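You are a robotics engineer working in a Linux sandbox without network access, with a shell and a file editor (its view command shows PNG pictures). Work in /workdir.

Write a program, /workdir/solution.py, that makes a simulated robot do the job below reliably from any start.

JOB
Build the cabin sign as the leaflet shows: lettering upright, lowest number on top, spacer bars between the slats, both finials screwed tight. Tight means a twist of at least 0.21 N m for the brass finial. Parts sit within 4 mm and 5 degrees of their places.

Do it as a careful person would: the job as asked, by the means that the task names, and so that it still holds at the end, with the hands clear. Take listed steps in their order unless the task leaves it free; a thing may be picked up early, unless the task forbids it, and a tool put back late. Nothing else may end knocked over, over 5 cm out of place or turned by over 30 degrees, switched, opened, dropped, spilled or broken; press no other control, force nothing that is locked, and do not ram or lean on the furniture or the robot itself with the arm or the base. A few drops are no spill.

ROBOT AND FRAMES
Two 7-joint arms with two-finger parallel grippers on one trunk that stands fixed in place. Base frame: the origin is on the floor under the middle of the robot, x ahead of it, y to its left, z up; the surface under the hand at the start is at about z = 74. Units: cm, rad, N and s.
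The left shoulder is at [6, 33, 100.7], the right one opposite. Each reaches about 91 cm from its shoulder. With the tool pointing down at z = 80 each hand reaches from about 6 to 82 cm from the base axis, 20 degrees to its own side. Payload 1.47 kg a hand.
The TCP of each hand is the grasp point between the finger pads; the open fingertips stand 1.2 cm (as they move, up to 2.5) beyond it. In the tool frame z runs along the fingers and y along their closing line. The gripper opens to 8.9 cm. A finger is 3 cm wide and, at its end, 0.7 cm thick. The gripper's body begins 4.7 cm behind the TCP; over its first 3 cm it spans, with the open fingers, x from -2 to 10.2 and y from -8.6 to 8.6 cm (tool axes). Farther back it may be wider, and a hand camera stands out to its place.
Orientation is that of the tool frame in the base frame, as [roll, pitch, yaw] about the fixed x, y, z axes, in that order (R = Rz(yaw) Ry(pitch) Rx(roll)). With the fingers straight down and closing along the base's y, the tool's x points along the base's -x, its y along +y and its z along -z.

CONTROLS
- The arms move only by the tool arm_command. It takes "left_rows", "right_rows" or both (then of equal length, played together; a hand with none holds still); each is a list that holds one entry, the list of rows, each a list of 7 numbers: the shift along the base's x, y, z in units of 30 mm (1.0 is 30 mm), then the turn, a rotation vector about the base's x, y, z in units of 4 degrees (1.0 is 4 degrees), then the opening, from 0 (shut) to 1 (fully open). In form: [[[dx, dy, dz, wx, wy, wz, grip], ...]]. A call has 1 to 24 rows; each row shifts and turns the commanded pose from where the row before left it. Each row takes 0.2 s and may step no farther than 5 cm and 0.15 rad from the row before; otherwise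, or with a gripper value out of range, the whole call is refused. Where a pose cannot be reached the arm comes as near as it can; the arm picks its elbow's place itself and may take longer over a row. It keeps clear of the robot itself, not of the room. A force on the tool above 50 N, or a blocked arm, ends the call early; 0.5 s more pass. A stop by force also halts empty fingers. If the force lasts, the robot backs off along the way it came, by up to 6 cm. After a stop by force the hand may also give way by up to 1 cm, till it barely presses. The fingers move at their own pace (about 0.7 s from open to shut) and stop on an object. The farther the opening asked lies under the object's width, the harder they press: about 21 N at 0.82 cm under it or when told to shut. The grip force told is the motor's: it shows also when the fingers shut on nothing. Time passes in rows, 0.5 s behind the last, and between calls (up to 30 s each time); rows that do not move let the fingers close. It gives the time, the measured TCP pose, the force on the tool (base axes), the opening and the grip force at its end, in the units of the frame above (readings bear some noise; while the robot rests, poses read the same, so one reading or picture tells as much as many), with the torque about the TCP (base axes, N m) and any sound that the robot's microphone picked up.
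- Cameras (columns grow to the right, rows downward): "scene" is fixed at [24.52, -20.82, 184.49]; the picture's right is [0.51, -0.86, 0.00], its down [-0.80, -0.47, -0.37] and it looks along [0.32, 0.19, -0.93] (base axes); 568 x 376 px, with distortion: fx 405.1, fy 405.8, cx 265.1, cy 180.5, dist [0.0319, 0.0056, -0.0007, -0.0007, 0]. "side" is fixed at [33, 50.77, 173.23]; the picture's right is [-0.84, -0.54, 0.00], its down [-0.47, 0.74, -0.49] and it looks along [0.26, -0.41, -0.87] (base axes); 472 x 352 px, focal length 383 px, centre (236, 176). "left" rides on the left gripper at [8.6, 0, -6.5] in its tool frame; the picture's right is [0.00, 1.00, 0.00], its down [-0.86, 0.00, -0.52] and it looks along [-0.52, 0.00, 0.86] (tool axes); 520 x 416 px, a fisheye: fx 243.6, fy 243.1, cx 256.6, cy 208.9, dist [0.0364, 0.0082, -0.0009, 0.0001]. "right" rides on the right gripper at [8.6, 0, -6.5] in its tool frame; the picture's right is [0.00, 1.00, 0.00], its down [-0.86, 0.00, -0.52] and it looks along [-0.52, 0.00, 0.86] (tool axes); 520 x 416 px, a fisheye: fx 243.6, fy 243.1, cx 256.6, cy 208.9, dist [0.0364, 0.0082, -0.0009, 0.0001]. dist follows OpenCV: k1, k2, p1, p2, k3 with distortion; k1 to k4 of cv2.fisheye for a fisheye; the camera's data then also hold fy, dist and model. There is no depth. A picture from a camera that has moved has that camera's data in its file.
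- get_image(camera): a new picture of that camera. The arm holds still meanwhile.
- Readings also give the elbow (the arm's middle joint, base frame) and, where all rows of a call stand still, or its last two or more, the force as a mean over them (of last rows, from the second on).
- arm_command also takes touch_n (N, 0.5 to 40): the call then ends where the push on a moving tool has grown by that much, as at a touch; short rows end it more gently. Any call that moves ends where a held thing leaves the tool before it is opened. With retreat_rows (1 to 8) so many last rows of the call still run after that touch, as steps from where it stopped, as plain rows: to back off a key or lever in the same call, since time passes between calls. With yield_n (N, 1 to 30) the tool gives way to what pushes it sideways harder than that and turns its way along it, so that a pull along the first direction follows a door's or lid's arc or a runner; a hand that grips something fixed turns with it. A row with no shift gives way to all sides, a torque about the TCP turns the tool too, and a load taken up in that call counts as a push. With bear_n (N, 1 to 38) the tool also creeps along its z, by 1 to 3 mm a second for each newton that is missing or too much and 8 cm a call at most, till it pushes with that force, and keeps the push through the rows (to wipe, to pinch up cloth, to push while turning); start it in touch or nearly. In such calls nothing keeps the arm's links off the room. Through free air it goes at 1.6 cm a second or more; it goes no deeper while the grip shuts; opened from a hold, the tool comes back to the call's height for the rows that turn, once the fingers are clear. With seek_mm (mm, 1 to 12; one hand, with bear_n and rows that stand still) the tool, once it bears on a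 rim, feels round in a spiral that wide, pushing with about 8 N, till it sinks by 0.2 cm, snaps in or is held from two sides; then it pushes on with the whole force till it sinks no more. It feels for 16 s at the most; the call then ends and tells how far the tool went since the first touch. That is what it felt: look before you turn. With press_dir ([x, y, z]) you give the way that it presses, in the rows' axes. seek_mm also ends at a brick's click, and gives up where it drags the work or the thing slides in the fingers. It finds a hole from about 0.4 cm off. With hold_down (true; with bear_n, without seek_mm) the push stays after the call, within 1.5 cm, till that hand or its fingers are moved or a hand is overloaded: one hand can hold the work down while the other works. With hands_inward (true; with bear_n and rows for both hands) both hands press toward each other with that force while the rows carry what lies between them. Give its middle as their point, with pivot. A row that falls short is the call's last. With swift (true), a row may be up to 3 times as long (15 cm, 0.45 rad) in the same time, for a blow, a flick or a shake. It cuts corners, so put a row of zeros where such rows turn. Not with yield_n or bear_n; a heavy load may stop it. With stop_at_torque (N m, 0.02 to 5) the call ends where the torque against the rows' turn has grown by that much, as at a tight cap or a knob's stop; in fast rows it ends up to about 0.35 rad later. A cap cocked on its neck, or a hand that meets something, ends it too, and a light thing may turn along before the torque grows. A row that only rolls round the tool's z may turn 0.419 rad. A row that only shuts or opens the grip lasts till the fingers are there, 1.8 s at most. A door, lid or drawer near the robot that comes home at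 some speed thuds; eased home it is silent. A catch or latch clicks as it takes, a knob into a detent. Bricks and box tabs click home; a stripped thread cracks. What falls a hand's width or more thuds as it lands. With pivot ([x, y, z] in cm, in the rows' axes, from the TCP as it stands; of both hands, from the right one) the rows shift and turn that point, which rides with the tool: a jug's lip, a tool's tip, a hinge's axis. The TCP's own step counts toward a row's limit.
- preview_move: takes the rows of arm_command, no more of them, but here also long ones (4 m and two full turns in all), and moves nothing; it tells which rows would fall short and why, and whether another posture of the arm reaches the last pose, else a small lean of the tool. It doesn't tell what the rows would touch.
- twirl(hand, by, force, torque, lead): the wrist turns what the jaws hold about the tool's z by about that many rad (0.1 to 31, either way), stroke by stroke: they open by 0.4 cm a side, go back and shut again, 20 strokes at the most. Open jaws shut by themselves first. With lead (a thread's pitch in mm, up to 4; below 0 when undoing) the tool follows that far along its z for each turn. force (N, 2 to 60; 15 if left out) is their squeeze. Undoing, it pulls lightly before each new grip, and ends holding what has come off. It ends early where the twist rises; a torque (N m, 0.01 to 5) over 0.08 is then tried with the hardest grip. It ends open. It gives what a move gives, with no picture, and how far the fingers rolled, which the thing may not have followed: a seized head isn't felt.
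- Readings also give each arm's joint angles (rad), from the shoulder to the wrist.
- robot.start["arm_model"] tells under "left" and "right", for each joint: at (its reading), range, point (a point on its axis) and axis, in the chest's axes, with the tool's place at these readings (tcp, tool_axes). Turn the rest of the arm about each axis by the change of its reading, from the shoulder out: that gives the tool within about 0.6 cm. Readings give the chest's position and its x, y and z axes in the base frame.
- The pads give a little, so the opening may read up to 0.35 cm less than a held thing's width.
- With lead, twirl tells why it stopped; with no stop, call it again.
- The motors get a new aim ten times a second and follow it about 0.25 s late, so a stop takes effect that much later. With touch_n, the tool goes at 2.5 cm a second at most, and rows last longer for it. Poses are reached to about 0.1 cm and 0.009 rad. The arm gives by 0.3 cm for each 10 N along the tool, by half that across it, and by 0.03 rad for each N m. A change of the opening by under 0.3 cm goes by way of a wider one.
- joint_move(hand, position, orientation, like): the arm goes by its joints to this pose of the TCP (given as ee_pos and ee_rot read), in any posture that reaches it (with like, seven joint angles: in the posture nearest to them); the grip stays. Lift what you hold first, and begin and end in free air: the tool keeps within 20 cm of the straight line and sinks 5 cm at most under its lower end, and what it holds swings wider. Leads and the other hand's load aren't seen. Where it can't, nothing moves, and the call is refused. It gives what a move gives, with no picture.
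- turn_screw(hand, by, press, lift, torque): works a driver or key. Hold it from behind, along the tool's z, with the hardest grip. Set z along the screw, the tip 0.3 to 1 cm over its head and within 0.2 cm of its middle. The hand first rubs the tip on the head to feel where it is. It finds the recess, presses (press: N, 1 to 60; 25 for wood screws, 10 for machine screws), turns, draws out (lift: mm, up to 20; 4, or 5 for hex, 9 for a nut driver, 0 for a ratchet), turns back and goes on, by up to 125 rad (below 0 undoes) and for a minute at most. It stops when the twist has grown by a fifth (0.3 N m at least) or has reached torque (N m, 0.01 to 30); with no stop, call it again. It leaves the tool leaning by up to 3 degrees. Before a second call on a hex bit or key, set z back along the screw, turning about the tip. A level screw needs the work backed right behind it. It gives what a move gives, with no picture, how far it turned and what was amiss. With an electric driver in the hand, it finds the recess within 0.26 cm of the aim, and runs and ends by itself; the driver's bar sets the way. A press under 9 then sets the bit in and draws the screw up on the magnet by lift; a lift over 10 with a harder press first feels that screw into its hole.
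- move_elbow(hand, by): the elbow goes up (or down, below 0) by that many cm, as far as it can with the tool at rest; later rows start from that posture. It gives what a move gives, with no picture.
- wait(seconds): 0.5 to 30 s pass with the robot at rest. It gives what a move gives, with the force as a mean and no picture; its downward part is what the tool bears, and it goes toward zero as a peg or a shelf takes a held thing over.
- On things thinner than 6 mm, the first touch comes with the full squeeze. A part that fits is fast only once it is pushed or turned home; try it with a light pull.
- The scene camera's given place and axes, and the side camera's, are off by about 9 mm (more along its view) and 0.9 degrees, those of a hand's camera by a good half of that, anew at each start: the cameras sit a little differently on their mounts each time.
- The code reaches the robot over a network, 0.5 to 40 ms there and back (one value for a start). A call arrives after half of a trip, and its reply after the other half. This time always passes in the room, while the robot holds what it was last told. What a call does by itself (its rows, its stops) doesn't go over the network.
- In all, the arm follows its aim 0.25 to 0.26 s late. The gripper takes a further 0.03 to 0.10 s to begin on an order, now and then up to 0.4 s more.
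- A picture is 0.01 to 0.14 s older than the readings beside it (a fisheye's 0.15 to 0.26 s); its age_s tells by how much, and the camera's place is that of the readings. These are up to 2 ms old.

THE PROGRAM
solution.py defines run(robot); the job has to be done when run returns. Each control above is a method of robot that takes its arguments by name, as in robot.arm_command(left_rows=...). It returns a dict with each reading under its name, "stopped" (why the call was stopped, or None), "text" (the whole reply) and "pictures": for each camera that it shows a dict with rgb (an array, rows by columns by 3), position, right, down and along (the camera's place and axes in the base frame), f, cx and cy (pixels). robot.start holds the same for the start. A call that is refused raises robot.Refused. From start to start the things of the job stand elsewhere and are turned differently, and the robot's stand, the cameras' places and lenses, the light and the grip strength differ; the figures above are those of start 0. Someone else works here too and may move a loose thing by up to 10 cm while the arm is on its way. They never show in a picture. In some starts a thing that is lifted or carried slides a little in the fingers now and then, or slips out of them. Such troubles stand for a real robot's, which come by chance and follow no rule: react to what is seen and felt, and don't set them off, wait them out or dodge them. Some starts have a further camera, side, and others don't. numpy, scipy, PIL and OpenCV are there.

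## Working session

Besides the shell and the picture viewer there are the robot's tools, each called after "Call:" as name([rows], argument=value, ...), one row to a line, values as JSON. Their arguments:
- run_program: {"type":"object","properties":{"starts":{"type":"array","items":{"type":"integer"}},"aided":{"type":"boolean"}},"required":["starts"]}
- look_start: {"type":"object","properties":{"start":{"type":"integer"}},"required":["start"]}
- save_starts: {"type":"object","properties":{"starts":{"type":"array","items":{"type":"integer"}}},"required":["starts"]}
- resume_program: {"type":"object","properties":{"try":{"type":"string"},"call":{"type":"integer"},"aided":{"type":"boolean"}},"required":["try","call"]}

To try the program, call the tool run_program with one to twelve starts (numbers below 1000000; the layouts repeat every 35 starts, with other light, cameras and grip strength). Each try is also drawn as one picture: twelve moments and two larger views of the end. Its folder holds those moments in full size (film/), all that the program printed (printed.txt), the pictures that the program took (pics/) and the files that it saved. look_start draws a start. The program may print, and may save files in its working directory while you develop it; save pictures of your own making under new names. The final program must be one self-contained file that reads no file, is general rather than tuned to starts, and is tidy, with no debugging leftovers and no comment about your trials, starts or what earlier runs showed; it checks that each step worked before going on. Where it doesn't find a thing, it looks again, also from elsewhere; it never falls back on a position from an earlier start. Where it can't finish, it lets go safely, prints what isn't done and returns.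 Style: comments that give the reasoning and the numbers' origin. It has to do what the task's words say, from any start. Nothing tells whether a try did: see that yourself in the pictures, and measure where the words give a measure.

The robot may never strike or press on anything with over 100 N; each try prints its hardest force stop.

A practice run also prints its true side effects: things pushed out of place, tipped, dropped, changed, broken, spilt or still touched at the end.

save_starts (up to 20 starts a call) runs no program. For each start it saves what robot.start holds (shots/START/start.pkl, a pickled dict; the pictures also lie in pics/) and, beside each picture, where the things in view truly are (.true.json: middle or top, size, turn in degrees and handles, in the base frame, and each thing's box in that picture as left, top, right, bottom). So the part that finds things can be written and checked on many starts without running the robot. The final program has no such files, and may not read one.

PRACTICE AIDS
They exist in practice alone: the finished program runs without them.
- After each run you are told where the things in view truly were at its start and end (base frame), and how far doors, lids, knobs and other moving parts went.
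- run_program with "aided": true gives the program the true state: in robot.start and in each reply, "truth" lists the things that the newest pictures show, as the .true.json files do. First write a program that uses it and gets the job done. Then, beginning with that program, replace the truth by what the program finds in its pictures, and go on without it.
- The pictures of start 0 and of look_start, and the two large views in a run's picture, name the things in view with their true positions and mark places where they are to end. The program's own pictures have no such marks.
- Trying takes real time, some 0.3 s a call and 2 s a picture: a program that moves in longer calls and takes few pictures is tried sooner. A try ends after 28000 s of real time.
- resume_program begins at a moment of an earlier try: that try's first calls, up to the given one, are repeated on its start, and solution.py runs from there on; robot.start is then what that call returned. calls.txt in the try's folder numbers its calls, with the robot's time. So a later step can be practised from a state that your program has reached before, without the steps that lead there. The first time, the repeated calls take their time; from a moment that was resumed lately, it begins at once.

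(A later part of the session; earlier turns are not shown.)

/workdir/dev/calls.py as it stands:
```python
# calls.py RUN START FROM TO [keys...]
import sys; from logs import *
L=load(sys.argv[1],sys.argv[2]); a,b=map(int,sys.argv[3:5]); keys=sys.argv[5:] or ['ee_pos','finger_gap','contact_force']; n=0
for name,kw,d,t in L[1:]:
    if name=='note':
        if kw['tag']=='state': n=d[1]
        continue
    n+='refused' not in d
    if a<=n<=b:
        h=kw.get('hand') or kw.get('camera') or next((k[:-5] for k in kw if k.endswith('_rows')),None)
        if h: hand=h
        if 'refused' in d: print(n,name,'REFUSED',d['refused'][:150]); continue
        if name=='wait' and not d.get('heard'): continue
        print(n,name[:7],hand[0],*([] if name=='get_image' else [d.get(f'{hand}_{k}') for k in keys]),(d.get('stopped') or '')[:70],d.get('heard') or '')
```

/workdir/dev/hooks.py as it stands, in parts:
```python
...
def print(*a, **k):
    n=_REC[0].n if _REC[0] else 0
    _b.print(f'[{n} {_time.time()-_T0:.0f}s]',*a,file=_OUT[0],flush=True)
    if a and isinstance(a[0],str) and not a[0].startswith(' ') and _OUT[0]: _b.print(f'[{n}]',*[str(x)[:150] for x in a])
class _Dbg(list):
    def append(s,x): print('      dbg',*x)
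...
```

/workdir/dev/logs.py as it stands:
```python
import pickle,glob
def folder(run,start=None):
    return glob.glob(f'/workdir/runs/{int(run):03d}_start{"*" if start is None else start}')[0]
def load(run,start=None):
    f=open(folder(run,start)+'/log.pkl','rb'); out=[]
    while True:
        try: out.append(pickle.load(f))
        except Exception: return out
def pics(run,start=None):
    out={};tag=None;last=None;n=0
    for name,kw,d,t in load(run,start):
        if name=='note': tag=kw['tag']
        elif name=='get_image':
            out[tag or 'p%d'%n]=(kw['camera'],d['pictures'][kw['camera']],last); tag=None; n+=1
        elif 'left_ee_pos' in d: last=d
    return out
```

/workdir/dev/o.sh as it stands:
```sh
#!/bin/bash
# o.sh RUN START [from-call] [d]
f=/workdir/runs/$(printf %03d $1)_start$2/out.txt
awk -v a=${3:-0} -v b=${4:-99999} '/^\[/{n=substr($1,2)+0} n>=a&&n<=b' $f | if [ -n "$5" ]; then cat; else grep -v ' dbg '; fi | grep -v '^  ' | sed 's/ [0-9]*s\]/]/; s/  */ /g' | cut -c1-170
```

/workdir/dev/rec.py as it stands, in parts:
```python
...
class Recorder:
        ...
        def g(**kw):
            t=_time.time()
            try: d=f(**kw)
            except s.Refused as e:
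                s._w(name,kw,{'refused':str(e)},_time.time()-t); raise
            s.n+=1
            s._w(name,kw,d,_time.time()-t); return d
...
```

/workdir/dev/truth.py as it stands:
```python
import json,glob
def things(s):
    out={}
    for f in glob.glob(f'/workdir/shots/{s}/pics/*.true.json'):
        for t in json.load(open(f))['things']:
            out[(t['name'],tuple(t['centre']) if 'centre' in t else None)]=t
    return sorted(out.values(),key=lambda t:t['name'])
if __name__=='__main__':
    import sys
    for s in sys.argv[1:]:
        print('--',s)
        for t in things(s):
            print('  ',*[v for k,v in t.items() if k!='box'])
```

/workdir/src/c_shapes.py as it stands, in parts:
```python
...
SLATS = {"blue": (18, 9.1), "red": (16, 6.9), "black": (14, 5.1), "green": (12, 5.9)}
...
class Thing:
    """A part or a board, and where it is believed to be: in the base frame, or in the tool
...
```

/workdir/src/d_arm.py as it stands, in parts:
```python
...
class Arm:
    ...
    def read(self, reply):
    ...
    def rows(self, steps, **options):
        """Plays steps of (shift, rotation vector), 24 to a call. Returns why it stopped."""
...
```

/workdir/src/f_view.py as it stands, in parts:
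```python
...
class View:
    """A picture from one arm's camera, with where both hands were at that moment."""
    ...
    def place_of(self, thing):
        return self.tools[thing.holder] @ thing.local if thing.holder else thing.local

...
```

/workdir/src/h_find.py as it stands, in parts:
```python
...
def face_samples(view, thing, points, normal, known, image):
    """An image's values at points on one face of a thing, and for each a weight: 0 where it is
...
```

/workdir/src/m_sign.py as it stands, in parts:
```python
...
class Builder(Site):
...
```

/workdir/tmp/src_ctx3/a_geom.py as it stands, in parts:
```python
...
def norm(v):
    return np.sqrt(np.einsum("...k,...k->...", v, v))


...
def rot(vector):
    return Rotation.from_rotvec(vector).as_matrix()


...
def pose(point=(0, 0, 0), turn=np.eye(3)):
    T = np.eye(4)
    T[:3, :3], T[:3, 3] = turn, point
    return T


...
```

```bash
cd /workdir && export OMP_NUM_THREADS=1; dev/o.sh 19 35 1260 1392 | grep -v " twist \["; python dev/calls.py 19 35 1338 1370 heard | grep -v get_i | cut -c1-190
```

```text
[1272] off [-0.12 -0.13 2.19] turn [-0.01 0.24 -0.32] hold [-0.14 0. 1.11] mouths [64.96 16.74]
[1276] off [0.1 0.05 2.48] turn [ 0.01 -0.45 0.2 ] hold [-0.14 0.03 1.11] mouths [64.89 16.73]
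[1277] at 0.3 [-0.14 -0.06 0.32]
[1279] entered [-0. -0.06 -0.41] [-1.1 -0.2 1.1] [-0.06 -0.02 0.01]
[1283] pull 0.64 [-0.15 0.75 -4.19]
[1288] twirl None 15.882 None [0.04 0.02 0.8 ]
[1289] twirl None 15.708 None [-0.03 -0.08 0.66]
[1290] twirl the twist at the wrist rose to the torque asked for 1.117 None [0.15 0.08 0.64]
[1300] the finial holds a twist of 0.33 N m
[1303] built True [0.04 0.11 0. ] [-0. 0. -0.]
[1303] == checkpoint finial
[1303] no hand can take the finial to its place
[1303] laying the finial on a free spot
[1326] == checkpoint finial
[1345] off [-0.16 0.12 2.19] turn [0.24 0.07 0.23] hold [-0.01 0.02 1.14] mouths [60.11 -8.88]
[1349] off [0.1 0.05 2.39] turn [-0.17 0.06 -0.1 ] hold [-0.05 0. 1.14] mouths [60.12 -8.9 ]
[1350] at 0.3 [-0.06 -0.06 0.28]
[1352] entered [-0.1 0.06 0.02] [-0.6 -0.5 0.8] [-0.02 -0.01 -0.01]
[1352] the finial did not go in; trying again
[1356] off [-0.15 -0.08 2.24] turn [-0.17 0.06 -0.05] hold [-0.05 0.02 1.16] mouths [60.12 -8.88]
[1357] at 0.3 [0.12 0. 0.38]
[1359] entered [ 0.09 0.11 -0.39] [ 0.7 0.8 -0.1] [-0.01 0.01 0.02]
[1361] no thread stopped in row 4 (right hand): the force on the tool passed its limit at 56 N (the readings are from after the stop); the commanded pose is now the measu
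[1362] the finial did not go in; trying again
[1364] the right hand fell short of a pose
[1377] review plinth [61.46 5.84 75.79] True lost
[1377] == checkpoint finial
[1385] off [ 0.9 -2.04 2.2 ] turn [ 0.21 -0.23 -0.13] hold [-0.07 0.04 1.16] mouths [57.74 -7.59]
[1391] the stud is not where it was
1338 joint_m r None  
1339 joint_m l None  
1340 joint_m l None  
1341 arm_com l None  
1346 arm_com r None  
1347 arm_com r None  
1350 arm_com r None  
1352 arm_com r None stopped in row 7 (right hand): the force on the tool changed by as muc 
1353 arm_com r None  
1354 arm_com r None  
1357 arm_com r None  
1359 arm_com r None stopped in row 10 (right hand): the force on the tool changed by as mu 
1360 arm_com r None  
1361 arm_com r None stopped in row 4 (right hand): the force on the tool passed its limit  
1362 arm_com r None  
1363 arm_com r None  
1364 arm_com r None  
1367 arm_com r None  
1368 joint_m l None  
```

```bash
cd /workdir && export OMP_NUM_THREADS=1; dev/o.sh 19 42 540 700 | grep -v " twist \["; python dev/calls.py 19 42 620 645 heard | grep -v get_i | cut -c1-190
```

```text
[555] off [0.08 0.05 2.17] turn [ 0.17 -0.06 -0.08] hold [-0.12 0.02 1.09] mouths [58.83 14.04]
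[559] off [ 0.03 -0.05 2.35] turn [ 0.15 -0.04 -0.08] hold [-0.11 0.02 1.09] mouths [58.83 14.03]
[560] at 0.3 [ 0.02 -0.04 0.31]
[562] entered [-0.02 -0.04 -0.42] [-0.7 0.5 0.8] [0. 0.02 0.03]
[566] pull 0.85 [-0.1 -0.13 -4.17]
[571] twirl None 19.024 None [-0.18 0.01 0.68]
[572] twirl the twist at the wrist rose to the torque asked for 13.788 None [-0.21 0.08 0.55]
[578] the finial holds a twist of 0.35 N m
[581] built True [-0.11 -0.08 0. ] [-0. -0. -0.]
[581] == checkpoint finial
[581] no hand can take the finial to its place
[581] laying the finial on a free spot
[604] == checkpoint finial
[624] off [-0.43 0.35 2.19] turn [0. 0.13 0.06] hold [-0.05 0.03 1.06] mouths [ 61.81 -11.75]
[628] off [ 0.05 -0.04 2.4 ] turn [-0.18 -0.34 -0.41] hold [-0.04 0.05 1.06] mouths [ 61.76 -11.74]
[629] at 0.3 [0.02 0.1 0.27]
[631] entered [-0.01 0.11 -0.41] [ 0.4 0.3 -0.3] [0.02 0.03 0. ]
[633] no thread stopped in row 5 (right hand): the force on the tool passed its limit at 50 N (the readings are from after the stop); the commanded pose is now the measur
[634] the finial did not go in; trying again
[638] off [2.35 1.12 3.9 ] turn [-18.99 33.55 -0.28] hold [-0.17 0.08 0.74] mouths [ 60.52 -11.62]
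[638] the finial has shifted in the fingers
[653] review plinth [59.53 3.27 75.79] True lost
[653] == checkpoint finial
[653] the hands cannot pass the finial to each other
[653] laying the finial on a free spot
[678] review finial [ 48.16 -10.18 76.75] True lost
[678] == checkpoint finial
[694] the stud is not where it was
620 arm_com l None  
625 arm_com r None  
626 arm_com r None  
629 arm_com r None  
631 arm_com r None stopped in row 10 (right hand): the force on the tool changed by as mu 
632 arm_com r None  
633 arm_com r None stopped in row 5 (right hand): the force on the tool passed its limit  
634 arm_com r None  
635 arm_com r None  
636 arm_com r None  
641 arm_com r None  
642 joint_m l None  
643 joint_m l None  
644 joint_m l None  
```

```bash
cd /workdir && export OMP_NUM_THREADS=1; cat dev/calls.py; python - <<'E'
import sys; sys.path.insert(0,'dev')
from logs import *
import numpy as np
for s,ns in ((35,(1280,1281,1360,1361,1362,1363,1364)),(42,(563,564,632,633,634))):
  L=load(19,s); n=0
  for name,kw,d,t in L[1:]:
    if name=='note' or 'refused' in d: continue
    n+=1
    if n in ns:
        side='left' if 'left_rows' in kw else 'right'; r=kw[side+'_rows'][0]
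        print(s,n,side[0],len(r),np.round(r[0],2),{k:np.round(v,2) for k,v in kw.items() if 'rows' not in k},'\n     ',d[side+'_ee_pos'],d[side+'_ee_rot'],d[side+'_joint angles'],d[side+'_contact_force'],d['clock'])
  print(L[0][2]['arm_model']['right']['range'])
E
```

```text
# calls.py RUN START FROM TO [keys...]
import sys; from logs import *
L=load(sys.argv[1],sys.argv[2]); a,b=map(int,sys.argv[3:5]); keys=sys.argv[5:] or ['ee_pos','finger_gap','contact_force']; n=0
for name,kw,d,t in L[1:]:
    if name=='note':
        if kw['tag']=='state': n=d[1]
        continue
    n+='refused' not in d
    if a<=n<=b:
        h=kw.get('hand') or kw.get('camera') or next((k[:-5] for k in kw if k.endswith('_rows')),None)
        if h: hand=h
        if 'refused' in d: print(n,name,'REFUSED',d['refused'][:150]); continue
        if name=='wait' and not d.get('heard'): continue
        print(n,name[:7],hand[0],*([] if name=='get_image' else [d.get(f'{hand}_{k}') for k in keys]),(d.get('stopped') or '')[:70],d.get('heard') or '')
35 1280 l 3 [0. 0. 0. 0. 0. 0. 0.] {'bear_n': np.int64(4)} 
      [64.81, 16.76, 101.41] [-3.14, 0.005, 2.089] [0.3, 0.485, -0.047, 1.255, 0.026, 1.401, 2.342] [-0.4, -0.5, 3.5] 2047.2
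35 1281 l 17 [ 0.    0.    0.    0.    0.   -4.29  0.  ] {'bear_n': np.int64(4), 'stop_at_torque': np.float64(0.15), 'pivot': array([ 0.1 , -0.13, -3.86])} 
      [64.73, 16.68, 101.33] [-3.142, 0.002, -3.01] [-0.194, 0.571, 0.698, 1.25, -0.36, 1.44, -2.545] [0.9, 1.8, 2.7] 2051.3
35 1360 r 3 [0. 0. 0. 0. 0. 0. 0.] {'bear_n': np.int64(4)} 
      [60.09, -8.78, 101.49] [3.141, 0.003, -2.087] [0.456, 0.408, -0.045, 1.367, 0.021, 1.363, 2.496] [0.6, 3.2, 3.0] 2314.3
35 1361 r 18 [ 0.    0.    0.    0.    0.   -4.18  0.  ] {'bear_n': np.int64(4), 'stop_at_torque': np.float64(0.15), 'pivot': array([ 0.01,  0.05, -3.91])} 
      [58.69, -5.68, 101.31] [3.1, -0.024, -2.773] [0.86, 0.489, -0.56, 1.319, 0.298, 1.429, 3.079] [1.3, 5.1, -0.6] 2315.6
35 1362 r 2 [ 0.    0.    0.   -0.15  0.12 -4.08  0.  ] {'bear_n': np.float64(1.5), 'pivot': array([-0.11,  0.15, -3.9 ])} 
      [58.72, -5.69, 101.31] [3.098, -0.024, -2.775] [0.864, 0.49, -0.564, 1.319, 0.3, 1.431, 3.079] [1.2, 4.1, 0.4] 2316.3
35 1363 r 4 [0.   0.   0.09 0.   0.   0.   0.  ] {'touch_n': np.float64(12.0)} 
      [58.72, -5.58, 101.59] [3.105, -0.031, -2.77] [0.895, 0.513, -0.618, 1.293, 0.326, 1.459, 3.065] [0.6, 5.7, -11.7] 2317.7
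35 1364 r 8 [ 0.07 -0.18  0.15 -0.02 -0.12  1.62  0.  ] {} 
      [60.01, -9.25, 105.19] [3.14, 0.009, -2.096] [0.791, 0.452, -0.534, 1.26, 0.23, 1.484, 2.379] [0.1, 0.1, -1.0] 2319.8
[[-3.05433, 3.05433], [-2.02458, 2.05949], [-3.05433, 3.05433], [-0.05236, 3.15905], [-3.05433, 3.05433], [-1.65806, 3.10669], [-3.05433, 3.05433]]
42 563 l 3 [0. 0. 0. 0. 0. 0. 0.] {'bear_n': np.int64(4)} 
      [58.73, 14.07, 101.37] [-3.141, 0.009, 2.091] [0.354, 0.281, -0.016, 1.552, 0.01, 1.302, 2.429] [-0.5, -0.4, 2.7] 909.6
42 564 l 18 [ 0.    0.    0.    0.    0.   -4.12  0.  ] {'bear_n': np.int64(4), 'stop_at_torque': np.float64(0.15), 'pivot': array([ 0.09, -0.11, -3.84])} 
      [58.73, 13.92, 101.29] [3.14, 0.007, -3.093] [-0.115, 0.325, 0.56, 1.546, -0.18, 1.314, -2.627] [-0.4, 0.3, 2.9] 913.8
42 632 r 3 [0. 0. 0. 0. 0. 0. 0.] {'bear_n': np.int64(4)} 
      [61.74, -11.73, 101.4] [3.142, 0.003, -2.093] [0.375, 0.426, -0.017, 1.342, 0.009, 1.37, 2.452] [-0.3, -0.4, 3.0] 1153.9
42 633 r 18 [ 0.    0.    0.    0.    0.   -4.14  0.  ] {'bear_n': np.int64(4), 'stop_at_torque': np.float64(0.15), 'pivot': array([-0.01,  0.07, -3.81])} 
      [60.91, -9.83, 100.7] [3.11, -0.021, -2.808] [0.689, 0.475, -0.419, 1.326, 0.222, 1.403, 3.079] [-0.4, 0.6, -3.2] 1155.2
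42 634 r 3 [ 0.    0.    0.   -0.09  0.07 -2.94  0.  ] {'bear_n': np.float64(1.5), 'pivot': array([-0.09,  0.15, -3.81])} 
      [60.95, -9.93, 100.69] [3.127, -0.032, 3.039] [1.162, 1.145, -1.735, 1.244, 1.22, 1.88, 3.081] [-0.6, 2.5, -4.2] 1156.4
[[-3.05433, 3.05433], [-2.02458, 2.05949], [-3.05433, 3.05433], [-0.05236, 3.15905], [-3.05433, 3.05433], [-1.65806, 3.10669], [-3.05433, 3.05433]]
```

```bash
cd /workdir && export OMP_NUM_THREADS=1; dev/o.sh 19 35 175 300 | cut -c1-200; dev/o.sh 19 35 840 920 | cut -c1-200;  echo; dev/o.sh 19 51 470 582 ; python dev/calls.py 19 51 480 526 | grep -v get_i| cut -c1-150; echo; dev/o.sh 19 42 46 170;  dev/o.sh 19 71 500 551 | grep -v " twist \["
```

```text
[191] off [0.14 0.06 7.91] [0.05 0.08 8.08] turn [-179.83 0.35 -0.65] hold [3.06 0.04 2.05] mouths [64.53 15.72] [60.32 -7.57]
[215] off [0.1 0.03 7.9 ] [-0.03 0.05 8.05] turn [-179.88 0.5 -0.59] hold [3.02 0. 2.06] mouths [64.52 15.7 ] [60.29 -7.51]
[243] off [0.04 0.17 8.03] [-0.05 0.19 8.1 ] turn [179.98 -0.35 0.23] hold [3.15 0.04 2. ] mouths [64.58 15.71] [60.36 -7.6 ]
[270] off [ 0.03 -0.35 8.21] [ 0.01 -0.35 8.17] turn [-179.75 0.09 0.13] hold [ 3.22 -0. 1.7 ] mouths [64.51 15.74] [60.29 -7.5 ]
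[270] the slat 18 does not come into a hand the right way
[270] laying the slat 18 on a free spot
[295] == checkpoint blue
[842] == checkpoint blue
[860] off [ 0.07 -0.09 4.44] [ 0.13 -0.1 4.44] turn [-0.1 0. 0.14] hold [2.83 0.06 2.17] mouths [64.47 15.68] [60.3 -7.62]
[864] off [-0.02 0.24 0.53] [-0.34 0.29 0.64] turn [ 0.39 -0.27 -0.79] hold [3.03 0.02 2.17] mouths [64.59 15.65] [60.47 -7.71]
[865] at 0.3 [0.01 0.04 0.26] [0.03 0.04 0.29]
[866] entered [-0.04 -0.03 -0.74] [-0.02 -0.03 -0.71] [-0.6 -0.3 -0.6] [-0.01 -0.02 -0.03]
[869] off [ 0.02 -0.07 2.85] [-0.02 -0.07 2.89] turn [180. -0.16 0.1 ] hold [2.98 0.02 2.2 ] mouths [64.53 15.66] [60.5 -7.69]
[869] the slat 18 did not go in; trying again
[870] the slat 18 has shifted in the fingers
[884] review plinth [62.45 4.01 75.79] True lost
[884] == checkpoint blue
[911] off [0.04 0.07 7.87] [-0.08 0.1 8.05] turn [-179.69 0.45 -0.69] hold [ 2.81 -0.01 2.23] mouths [64.54 15.73] [60.34 -7.53]

[470] at 0.3 [-0.02 0.02 0.31] [-0.09 -0.05 0.43]
[471] entered [-0.09 0.09 -0.68] [-0.16 0.02 -0.56] [ 0.3 0.2 -0.4] [ 0.01 -0.01 -0.03]
[474] off [-0.14 0.07 -0.67] [-0.19 0.02 -0.55] turn [0.02 0.26 0.15] hold [ 0.13 -0.01 2.19] mouths [61.42 -3.7 ] [42.53 14.3 ]
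[476] seat [ 0.7 -0.2 0.2] [ 0.03 -0.03 -0.04] [-0.1 -0.02 0.14]
[481] built True [ 0.33 -0.14 0.02] [-0.01 0.35 2.6 ]
[481] == checkpoint finial
[492] the finial has slipped out of the fingers
[506] review finial [69.96 40.24 76.24] False lost
[506] == checkpoint finial
[515] no hand can take the finial to its place
[525] the finial has slipped out of the fingers
[540] review finial [67.96 0.82 75.37] False lost
[540] == checkpoint finial
[554] no hand can take the finial to its place
[554] no hand can take the finial to its place
[554] laying the finial on a free spot
[554] no hand can get at the finial
[567] review finial [68. 0.87 75.45] False lost
[567] == checkpoint finial
[581] no hand can take the finial to its place
[581] no hand can take the finial to its place
[581] laying the finial on a free spot
[581] no hand can get at the finial
482 joint_m l [62.83, 19.98, 101.67] 5.43 [-0.3, 0.2, -0.1]  
483 joint_m l [67.47, 38.76, 85.58] 5.43 [1.1, -0.9, -0.2]  
484 arm_com l [67.47, 38.76, 85.59] 8.83 [0.2, 0.2, -1.0]  
487 arm_com l [67.35, 38.74, 85.57] 4.7 [0.2, 0.5, 0.4]  
488 arm_com l [67.53, 38.86, 85.68] 4.7 [1.4, 0.9, -0.4]  
489 arm_com l [67.47, 38.76, 78.64] 4.7 [-0.2, 0.0, 0.5]  
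490 arm_com l [67.46, 38.76, 78.64] 2.79 [-0.6, 0.6, 0.0]  
491 arm_com l [67.63, 38.81, 85.78] 2.79 [0.3, 0.4, -0.4]  
492 joint_m l [64.31, 30.11, 95.83] 0.03 [0.6, -1.1, 1.5] stopped (left hand): the held thing left the tool; the commanded pose  
494 arm_com l [64.33, 30.39, 105.71] 0.03 [-0.1, 0.6, 0.0]  
496 joint_m l [62.19, 15.76, 102.29] 0.03 [-0.2, 0.6, 0.8]  
497 arm_com l [62.16, 15.7, 102.29] 8.87 [-0.1, -0.4, -0.5]  
500 joint_m l [59.46, 33.46, 103.61] 8.87 [-0.1, -0.4, 0.7]  
501 joint_m l [55.99, 50.54, 97.59] 8.87 [-1.0, 0.1, 0.4]  
504 joint_m l [42.45, 35.11, 97.08] 8.87 [-0.7, -0.4, 0.1]  
507 joint_m l [57.96, 42.76, 91.2] 8.87 [1.4, 0.5, 1.0]  
510 joint_m l [66.08, 55.27, 88.0] 8.87 [0.4, -0.3, 0.3]  
513 joint_m l [69.48, 32.12, 93.82] 8.87 [0.4, 0.4, 0.6]  
516 joint_m l [68.84, 44.61, 85.57] 8.87 [-0.5, 0.8, 0.0]  
519 arm_com l [68.83, 44.65, 85.59] 4.62 [0.0, -0.3, -0.2]  
520 arm_com l [68.73, 44.56, 85.58] 4.62 [-0.2, -0.1, 0.1]  
521 arm_com l [68.76, 44.58, 78.58] 4.62 [-0.2, 0.5, -0.6]  
522 arm_com l [68.77, 44.58, 78.58] 2.85 [0.9, 0.9, 0.3]  
523 arm_com l [68.7, 44.57, 85.54] 2.85 [1.3, -0.5, -1.2]  
524 joint_m l [59.31, 25.41, 104.45] 2.85 [-0.1, 0.2, -1.2]  
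525 joint_m l [53.67, 20.14, 105.15] 0.01 [0.2, -0.5, 1.5] stopped (left hand): the held thing left the tool; the commanded pose  thud

[47] == checkpoint post
[79] no free way for the left arm
[79] laying the post on a free spot
[91] == checkpoint post
[108] off [-0.07 0.1 2.29] turn [ 0.35 -0.59 -0.02] hold [ 0.99 -0.01 1.22] mouths [ 61.78 -11.68]
[112] off [-0.07 -0.05 0.57] turn [ 0.07 -0.04 -0.03] hold [0.98 0.01 1.23] mouths [ 61.78 -11.68]
[113] at 0.3 [ 0.04 -0.03 0.34]
[114] entered [ 0.05 -0.05 -0.67] [ 0.2 0.2 -2.4] [0.02 0.04 0.01]
[117] off [ 0.07 -0.04 -0.68] turn [ 0.06 -0.09 0.02] hold [0.98 0.01 1.24] mouths [ 61.77 -11.64]
[119] seat [-1.5 0.2 1.7] [ 0.04 -0.03 0. ] [ 0.09 -0.02 0.05]
[124] built True [ 0.06 -0.02 0.04] [-0.08 -0.04 0.25]
[124] == checkpoint post
[161] the right arm cannot draw back
[161] laying the post on a free spot
[516] the finial holds a twist of 0.31 N m
[519] built False [ 0.15 -0.39 0. ] [-0. 0. -0.]
[519] the finial is not seen to sit in its place
[535] review finial [36.35 10.74 99.75] True lost
[535] == checkpoint finial
[539] twirl the twist at the wrist rose to the torque asked for 0.017 None [-0. -0.11 0.97]
[546] the finial holds a twist of 0.31 N m
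[550] built True [ 0.03 -0.06 0. ] [-0. 0. -0.]
[550] the sign is built
[551] end; cpu 158 s, wall 1096 s
```

```bash
cd /workdir && export OMP_NUM_THREADS=1; dev/o.sh 19 51 | grep " off " | sed 's/off.*hold/hold/; s/mouths.*//' | tr '\n' ' '; python - <<'E'
import sys; sys.path.insert(0,'dev')
from truth import things
import collections
c=collections.defaultdict(list)
for s in range(35):
    for t in things(s):
        if 'name slat' in t['name'] and t['tilt']>2: c[t['name']].append((s,t['tilt']))
        if 'finial' in t['name'] and t['tilt']>2: c[t['name']].append((s,t['tilt']))
print(dict(c))
E
cat > dev/text.py <<'E'
# rectified faces of the standing slats from logged survey views
__name__='x'; exec(open('/workdir/dev/surv.py').read())
xs=np.arange(-11,11.01,.1); zs=np.arange(1.5,-1.51,-.1)
P=np.array([[(x,-.6,z) for x in xs] for z in zs]); out=[]
for a in sys.argv[1:]:
    run,s=a.split(':'); L=load(run,s)
    notes=[d for name,kw,d,t in L if name=='note' and kw['tag']=='look']
    class R: start=L[0][2]
    cell=Builder(R); n=0; N={d[0]:d for d in notes}; ks=sorted(N)
    for name,kw,d,t in L[1:]:
        if name=='note' or 'refused' in d: continue
        n+=1
        if name!='get_image':
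            for arm in cell.arms: arm.read(d)
            continue
        if n>520: break
        later=[k for k in ks if k>max(n+3,48)]
        if not later: break
        _,things,fixes,bias=N[later[0]]; now=N[n][1]
        for arm,f,b in zip(cell.arms,fixes,bias): arm.camera.fix,arm.camera.offset,arm.sightings=f[0],f[1],list(f[2]); arm.bias=np.array(b)
        v=View(getattr(cell,kw['camera']),d['pictures'][kw['camera']]); ths=[]
        for i,(kind,T,h,level,sure,built) in enumerate(things):
            if n>48 and (now[i][2]!=h or norm(np.array(now[i][1])[:3,3]-np.array(T)[:3,3])>.5): kind,T,h=now[i][:3]
            th=Thing(kind,np.array(T)); th.holder=h and getattr(cell,h); ths.append(th)
        for th in ths:
            if th.kind in SLATS and abs(v.place_of(th)[2,2])>.9 and (th.kind!='black' or n<48):
                if v.place_of(th)[2,2]<0: th.local=th.local@pose(turn=rot(np.pi*X))
                for side in(1,-1):
                    l,w=face_samples(v,th,P*[side,side,1],-side*Y,ths,v.brightness)
                    if w.mean()>.03: out.append((th.kind,a,n,bool(th.holder),l.astype('f4'),w.astype('f4')))
pickle.dump(out,open('/workdir/tmp/faces.pkl','wb')); print(len(out))
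E
python dev/text.py 19:35 19:51 19:71 19:42 17:38 18:43 18:48 && python - <<'E'
import pickle,numpy as np,cv2
F=pickle.load(open('/workdir/tmp/faces.pkl','rb')); rows=[]
for k in('blue','red','black','green'):
    f=sorted([x for x in F if x[0]==k],key=lambda x:-x[5].mean())
    im=[np.clip((x[4]-np.median(x[4]))*200+60,0,255)*(x[5]>0) for x in (f[0],f[3],f[len(f)//4],f[len(f)//2],f[len(f)*3//4])]
    rows.append(np.vstack(im))
cv2.imwrite('/workdir/tmp/a.png',cv2.resize(np.hstack(rows),None,fx=1.8,fy=1.8))
E
```

```text
[122] hold [-0.1 -0.03 9.16]  [126] hold [-0.12 -0.02 9.22]  [131] hold [-0.1 -0.02 9.2 ]  [165] hold [-0.96 0.01 1.14]  [169] hold [-0.96 0.01 1.12]  [174] hold [-0.96 0. 1.16]  [198] hold [3.04 0.03 2.19]  [202] hold [3.05 0.04 2.17]  [207] hold [3.12 0.03 2.15]  [232] hold [ 3.11 -0. 1.94]  [236] hold [3.02 0. 1.95]  [241] hold [3.09 0. 1.87]  [245] hold [3.17 0. 1.8 ]  [250] hold [3.08 0. 1.83]  [275] hold [ 3.06 -0.02 1.97]  [279] hold [ 3.06 -0.02 1.98]  [284] hold [ 3.08 -0.01 1.99]  [308] hold [ 3.05 -0.01 3.19]  [315] hold [ 3. -0.01 3.21]  [319] hold [ 3.19 -0.01 3.18]  [324] hold [ 3.26 -0.01 3.17]  [328] hold [ 3.07 -0.04 3.83]  [352] hold [0.02 0.02 2.43]  [356] hold [0.05 0.01 2.4 ]  [361] hold [0.08 0.01 2.47]  [385] hold [0.11 0. 2.13]  [389] hold [0.04 0. 2.31]  [394] hold [0.06 0. 2.31]  [418] hold [-0.06 0.04 1.98]  [422] hold [-0.08 0.02 2.06]  [427] hold [-0.09 0.01 2.06]  [465] hold [ 0.11 -0.01 2.18]  [469] hold [ 0.14 -0. 2.19]  [474] hold [ 0.13 -0.01 2.19]  {'black name slat': [(13, 90), (19, 5), (23, 90), (26, 5), (30, 90), (33, 4), (34, 96)]}
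897[ WARN:0@0.041] global loadsave.cpp:1063 imwrite_ Unsupported depth image for selected encoder is fallbacked to CV_8U.
```

View /workdir/tmp/a.png

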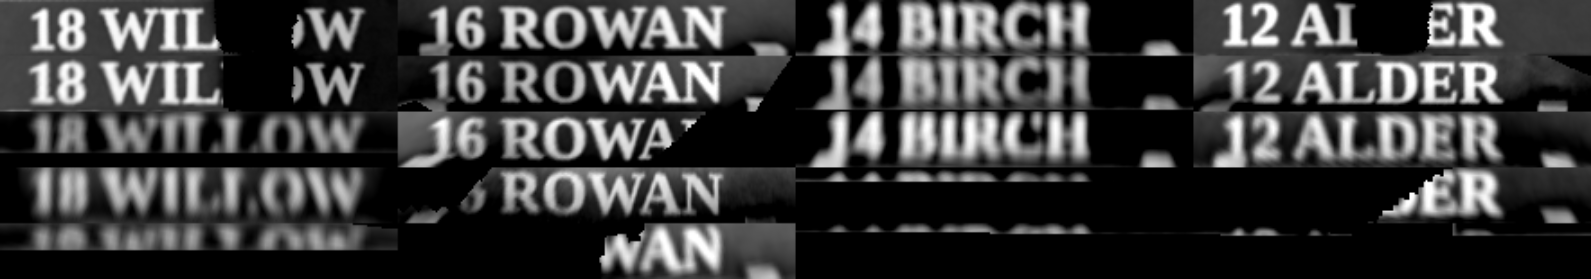

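```bash
cd /workdir && export OMP_NUM_THREADS=1; cat > tmp/t.py <<'E'
import pickle,numpy as np,cv2
print(cv2.__version__)
F=pickle.load(open('/workdir/tmp/faces.pkl','rb'))
N={'blue':('18','WILLOW',9.1),'red':('16','ROWAN',6.9),'black':('14','BIRCH',5.1),'green':('12','ALDER',5.9)}
def ncc(l,w,T):
    l=l-cv2.GaussianBlur(l*w,(0,0),12)/(cv2.GaussianBlur(w,(0,0),12)+1e-6); l=np.clip(l,-1,1)
    T=T-cv2.GaussianBlur(T,(0,0),12)
    c=cv2.matchTemplate((l*w).astype('f4'),T[3:-3,6:-6].astype('f4'),cv2.TM_CCORR).max()
    return c/np.sqrt((l*l*w).sum()*(T*T*w).sum()+1e-6)
ims=[]
for k in N:
    f=[x for x in F if x[0]==k]; best=sorted([x for x in f if not x[3]],key=lambda x:-x[5].mean())[:8]
    W=sum(x[5] for x in best); M=sum(np.clip((x[4]-np.percentile(x[4][x[5]>0],25))/(np.percentile(x[4][x[5]>0],97)-np.percentile(x[4][x[5]>0],25)),0,1)*x[5] for x in best)/W
    M[:,:15]=0; M[:,int(110+N[k][2]*10+3):]=0
    small=cv2.resize(M[3:28,15:206],(64,5),interpolation=cv2.INTER_AREA); B=small>.52
    print('\n'.join(''.join('#' if b else ' ' for b in r) for r in B))
    A=np.zeros_like(M); A[3:28,15:206]=cv2.resize(B.astype('f4'),(191,25))
    H=np.zeros_like(M)
    for word,a,b in((N[k][0],-9.3,-6.25),(N[k][1],-5.4,N[k][2])):
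        im=cv2.putText(np.zeros((100,500),np.uint8),word,(10,80),cv2.FONT_HERSHEY_TRIPLEX,2,255,4); x,y,w,h=cv2.boundingRect(im)
        a,b=int(110+10*a),int(110+10*b); H[3:26,a:b]=cv2.resize(im[y:y+h,x:x+w],(b-a,23),interpolation=cv2.INTER_AREA)/255
    H=cv2.GaussianBlur(H,(0,0),1.5)
    ims.append(np.vstack([M,A,H]))
    for nm,T in(('ascii',A),('hershey',H)):
        d=np.array([(ncc(x[4],x[5],T),ncc(x[4],x[5],T[::-1,::-1]),x[5][5:25].mean(),(x[5][5:25]>0).mean()) for x in f]); g=d[:,3]>.4
        print(k,nm,g.sum(),np.round(np.percentile(d[g,0]-d[g,1],[0,2,10,50]),2),np.round(np.percentile(d[~g,0]-d[~g,1],[0,2,10,50]),2))
cv2.imwrite('/workdir/tmp/a.png',(cv2.resize(np.hstack(ims),None,fx=1.8,fy=1.8)*255).astype('u1'))
E
python tmp/t.py
```

```text
4.12.0
   #   # #    ###     ## ### ###     ##     ### ##  ###  #  ##  
  ##  ## ##    ##  ## #   ##  ##     ##     ##   ##  ## ### #   
  ##  ## #     ########   ##  ##     ##     ##   ##   #######   
  ##  #  ##     ##  ##    #   ##     ##     ##   #    ##   #    
                                                                
blue ascii 201 [-0.5  -0.48  0.37  0.48] [-0.11  0.06  0.1   0.25]
blue hershey 201 [-0.48 -0.45  0.37  0.45] [-0.16 -0.13 -0.09  0.22]
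  ##   ###     ## ##    #  #   ##      ##  ##   ###  ##         
  ##  ##       ##  ##  #    ##  #  ##  #  ####   ###  #         
  ##  ## ##    ## ##  ##    ##  #######   # ##   # ####         
   #  ## ##    ##  #   #    #    ##  ##  #   ##  #  ###         
   #                                         ##  #              
red ascii 264 [0.25 0.31 0.41 0.5 ] [-0.09 -0.05  0.3   0.42]
red hershey 264 [0.21 0.28 0.37 0.47] [-0.05  0.14  0.24  0.52]
 ###    ###   ####### ##########  ####### ### ###               
  ##   ####   ####### ### ####### ###     ### ###               
  ##  #####    ###### ### ######  ##      #######               
  ### #####   ########### ####### ###     ###  ##               
#####    #     #####  ### ###  ##  #####  ###  ##               
black ascii 17 [0.29 0.31 0.37 0.43] [-0.    0.04  0.15  0.24]
black hershey 17 [0.2  0.22 0.27 0.31] [0.   0.01 0.02 0.1 ]
  ##   ###      ###   ###     #####   #####  ######             
  ##     ##     ###    ##     ##  ##  ##     ##  ##             
  ##    ##     #####   ##     ##  ### #####  ######             
  ##   ##      #  ###  ##     ##  ##  ##     ##  ##             
       # #         #   #      ##      ##      #   #             
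green ascii 203 [0.38 0.39 0.42 0.51] [-0.44 -0.01  0.13  0.41]
green hershey 203 [0.36 0.4  0.43 0.49] [-0.48 -0.32 -0.02  0.43]
```

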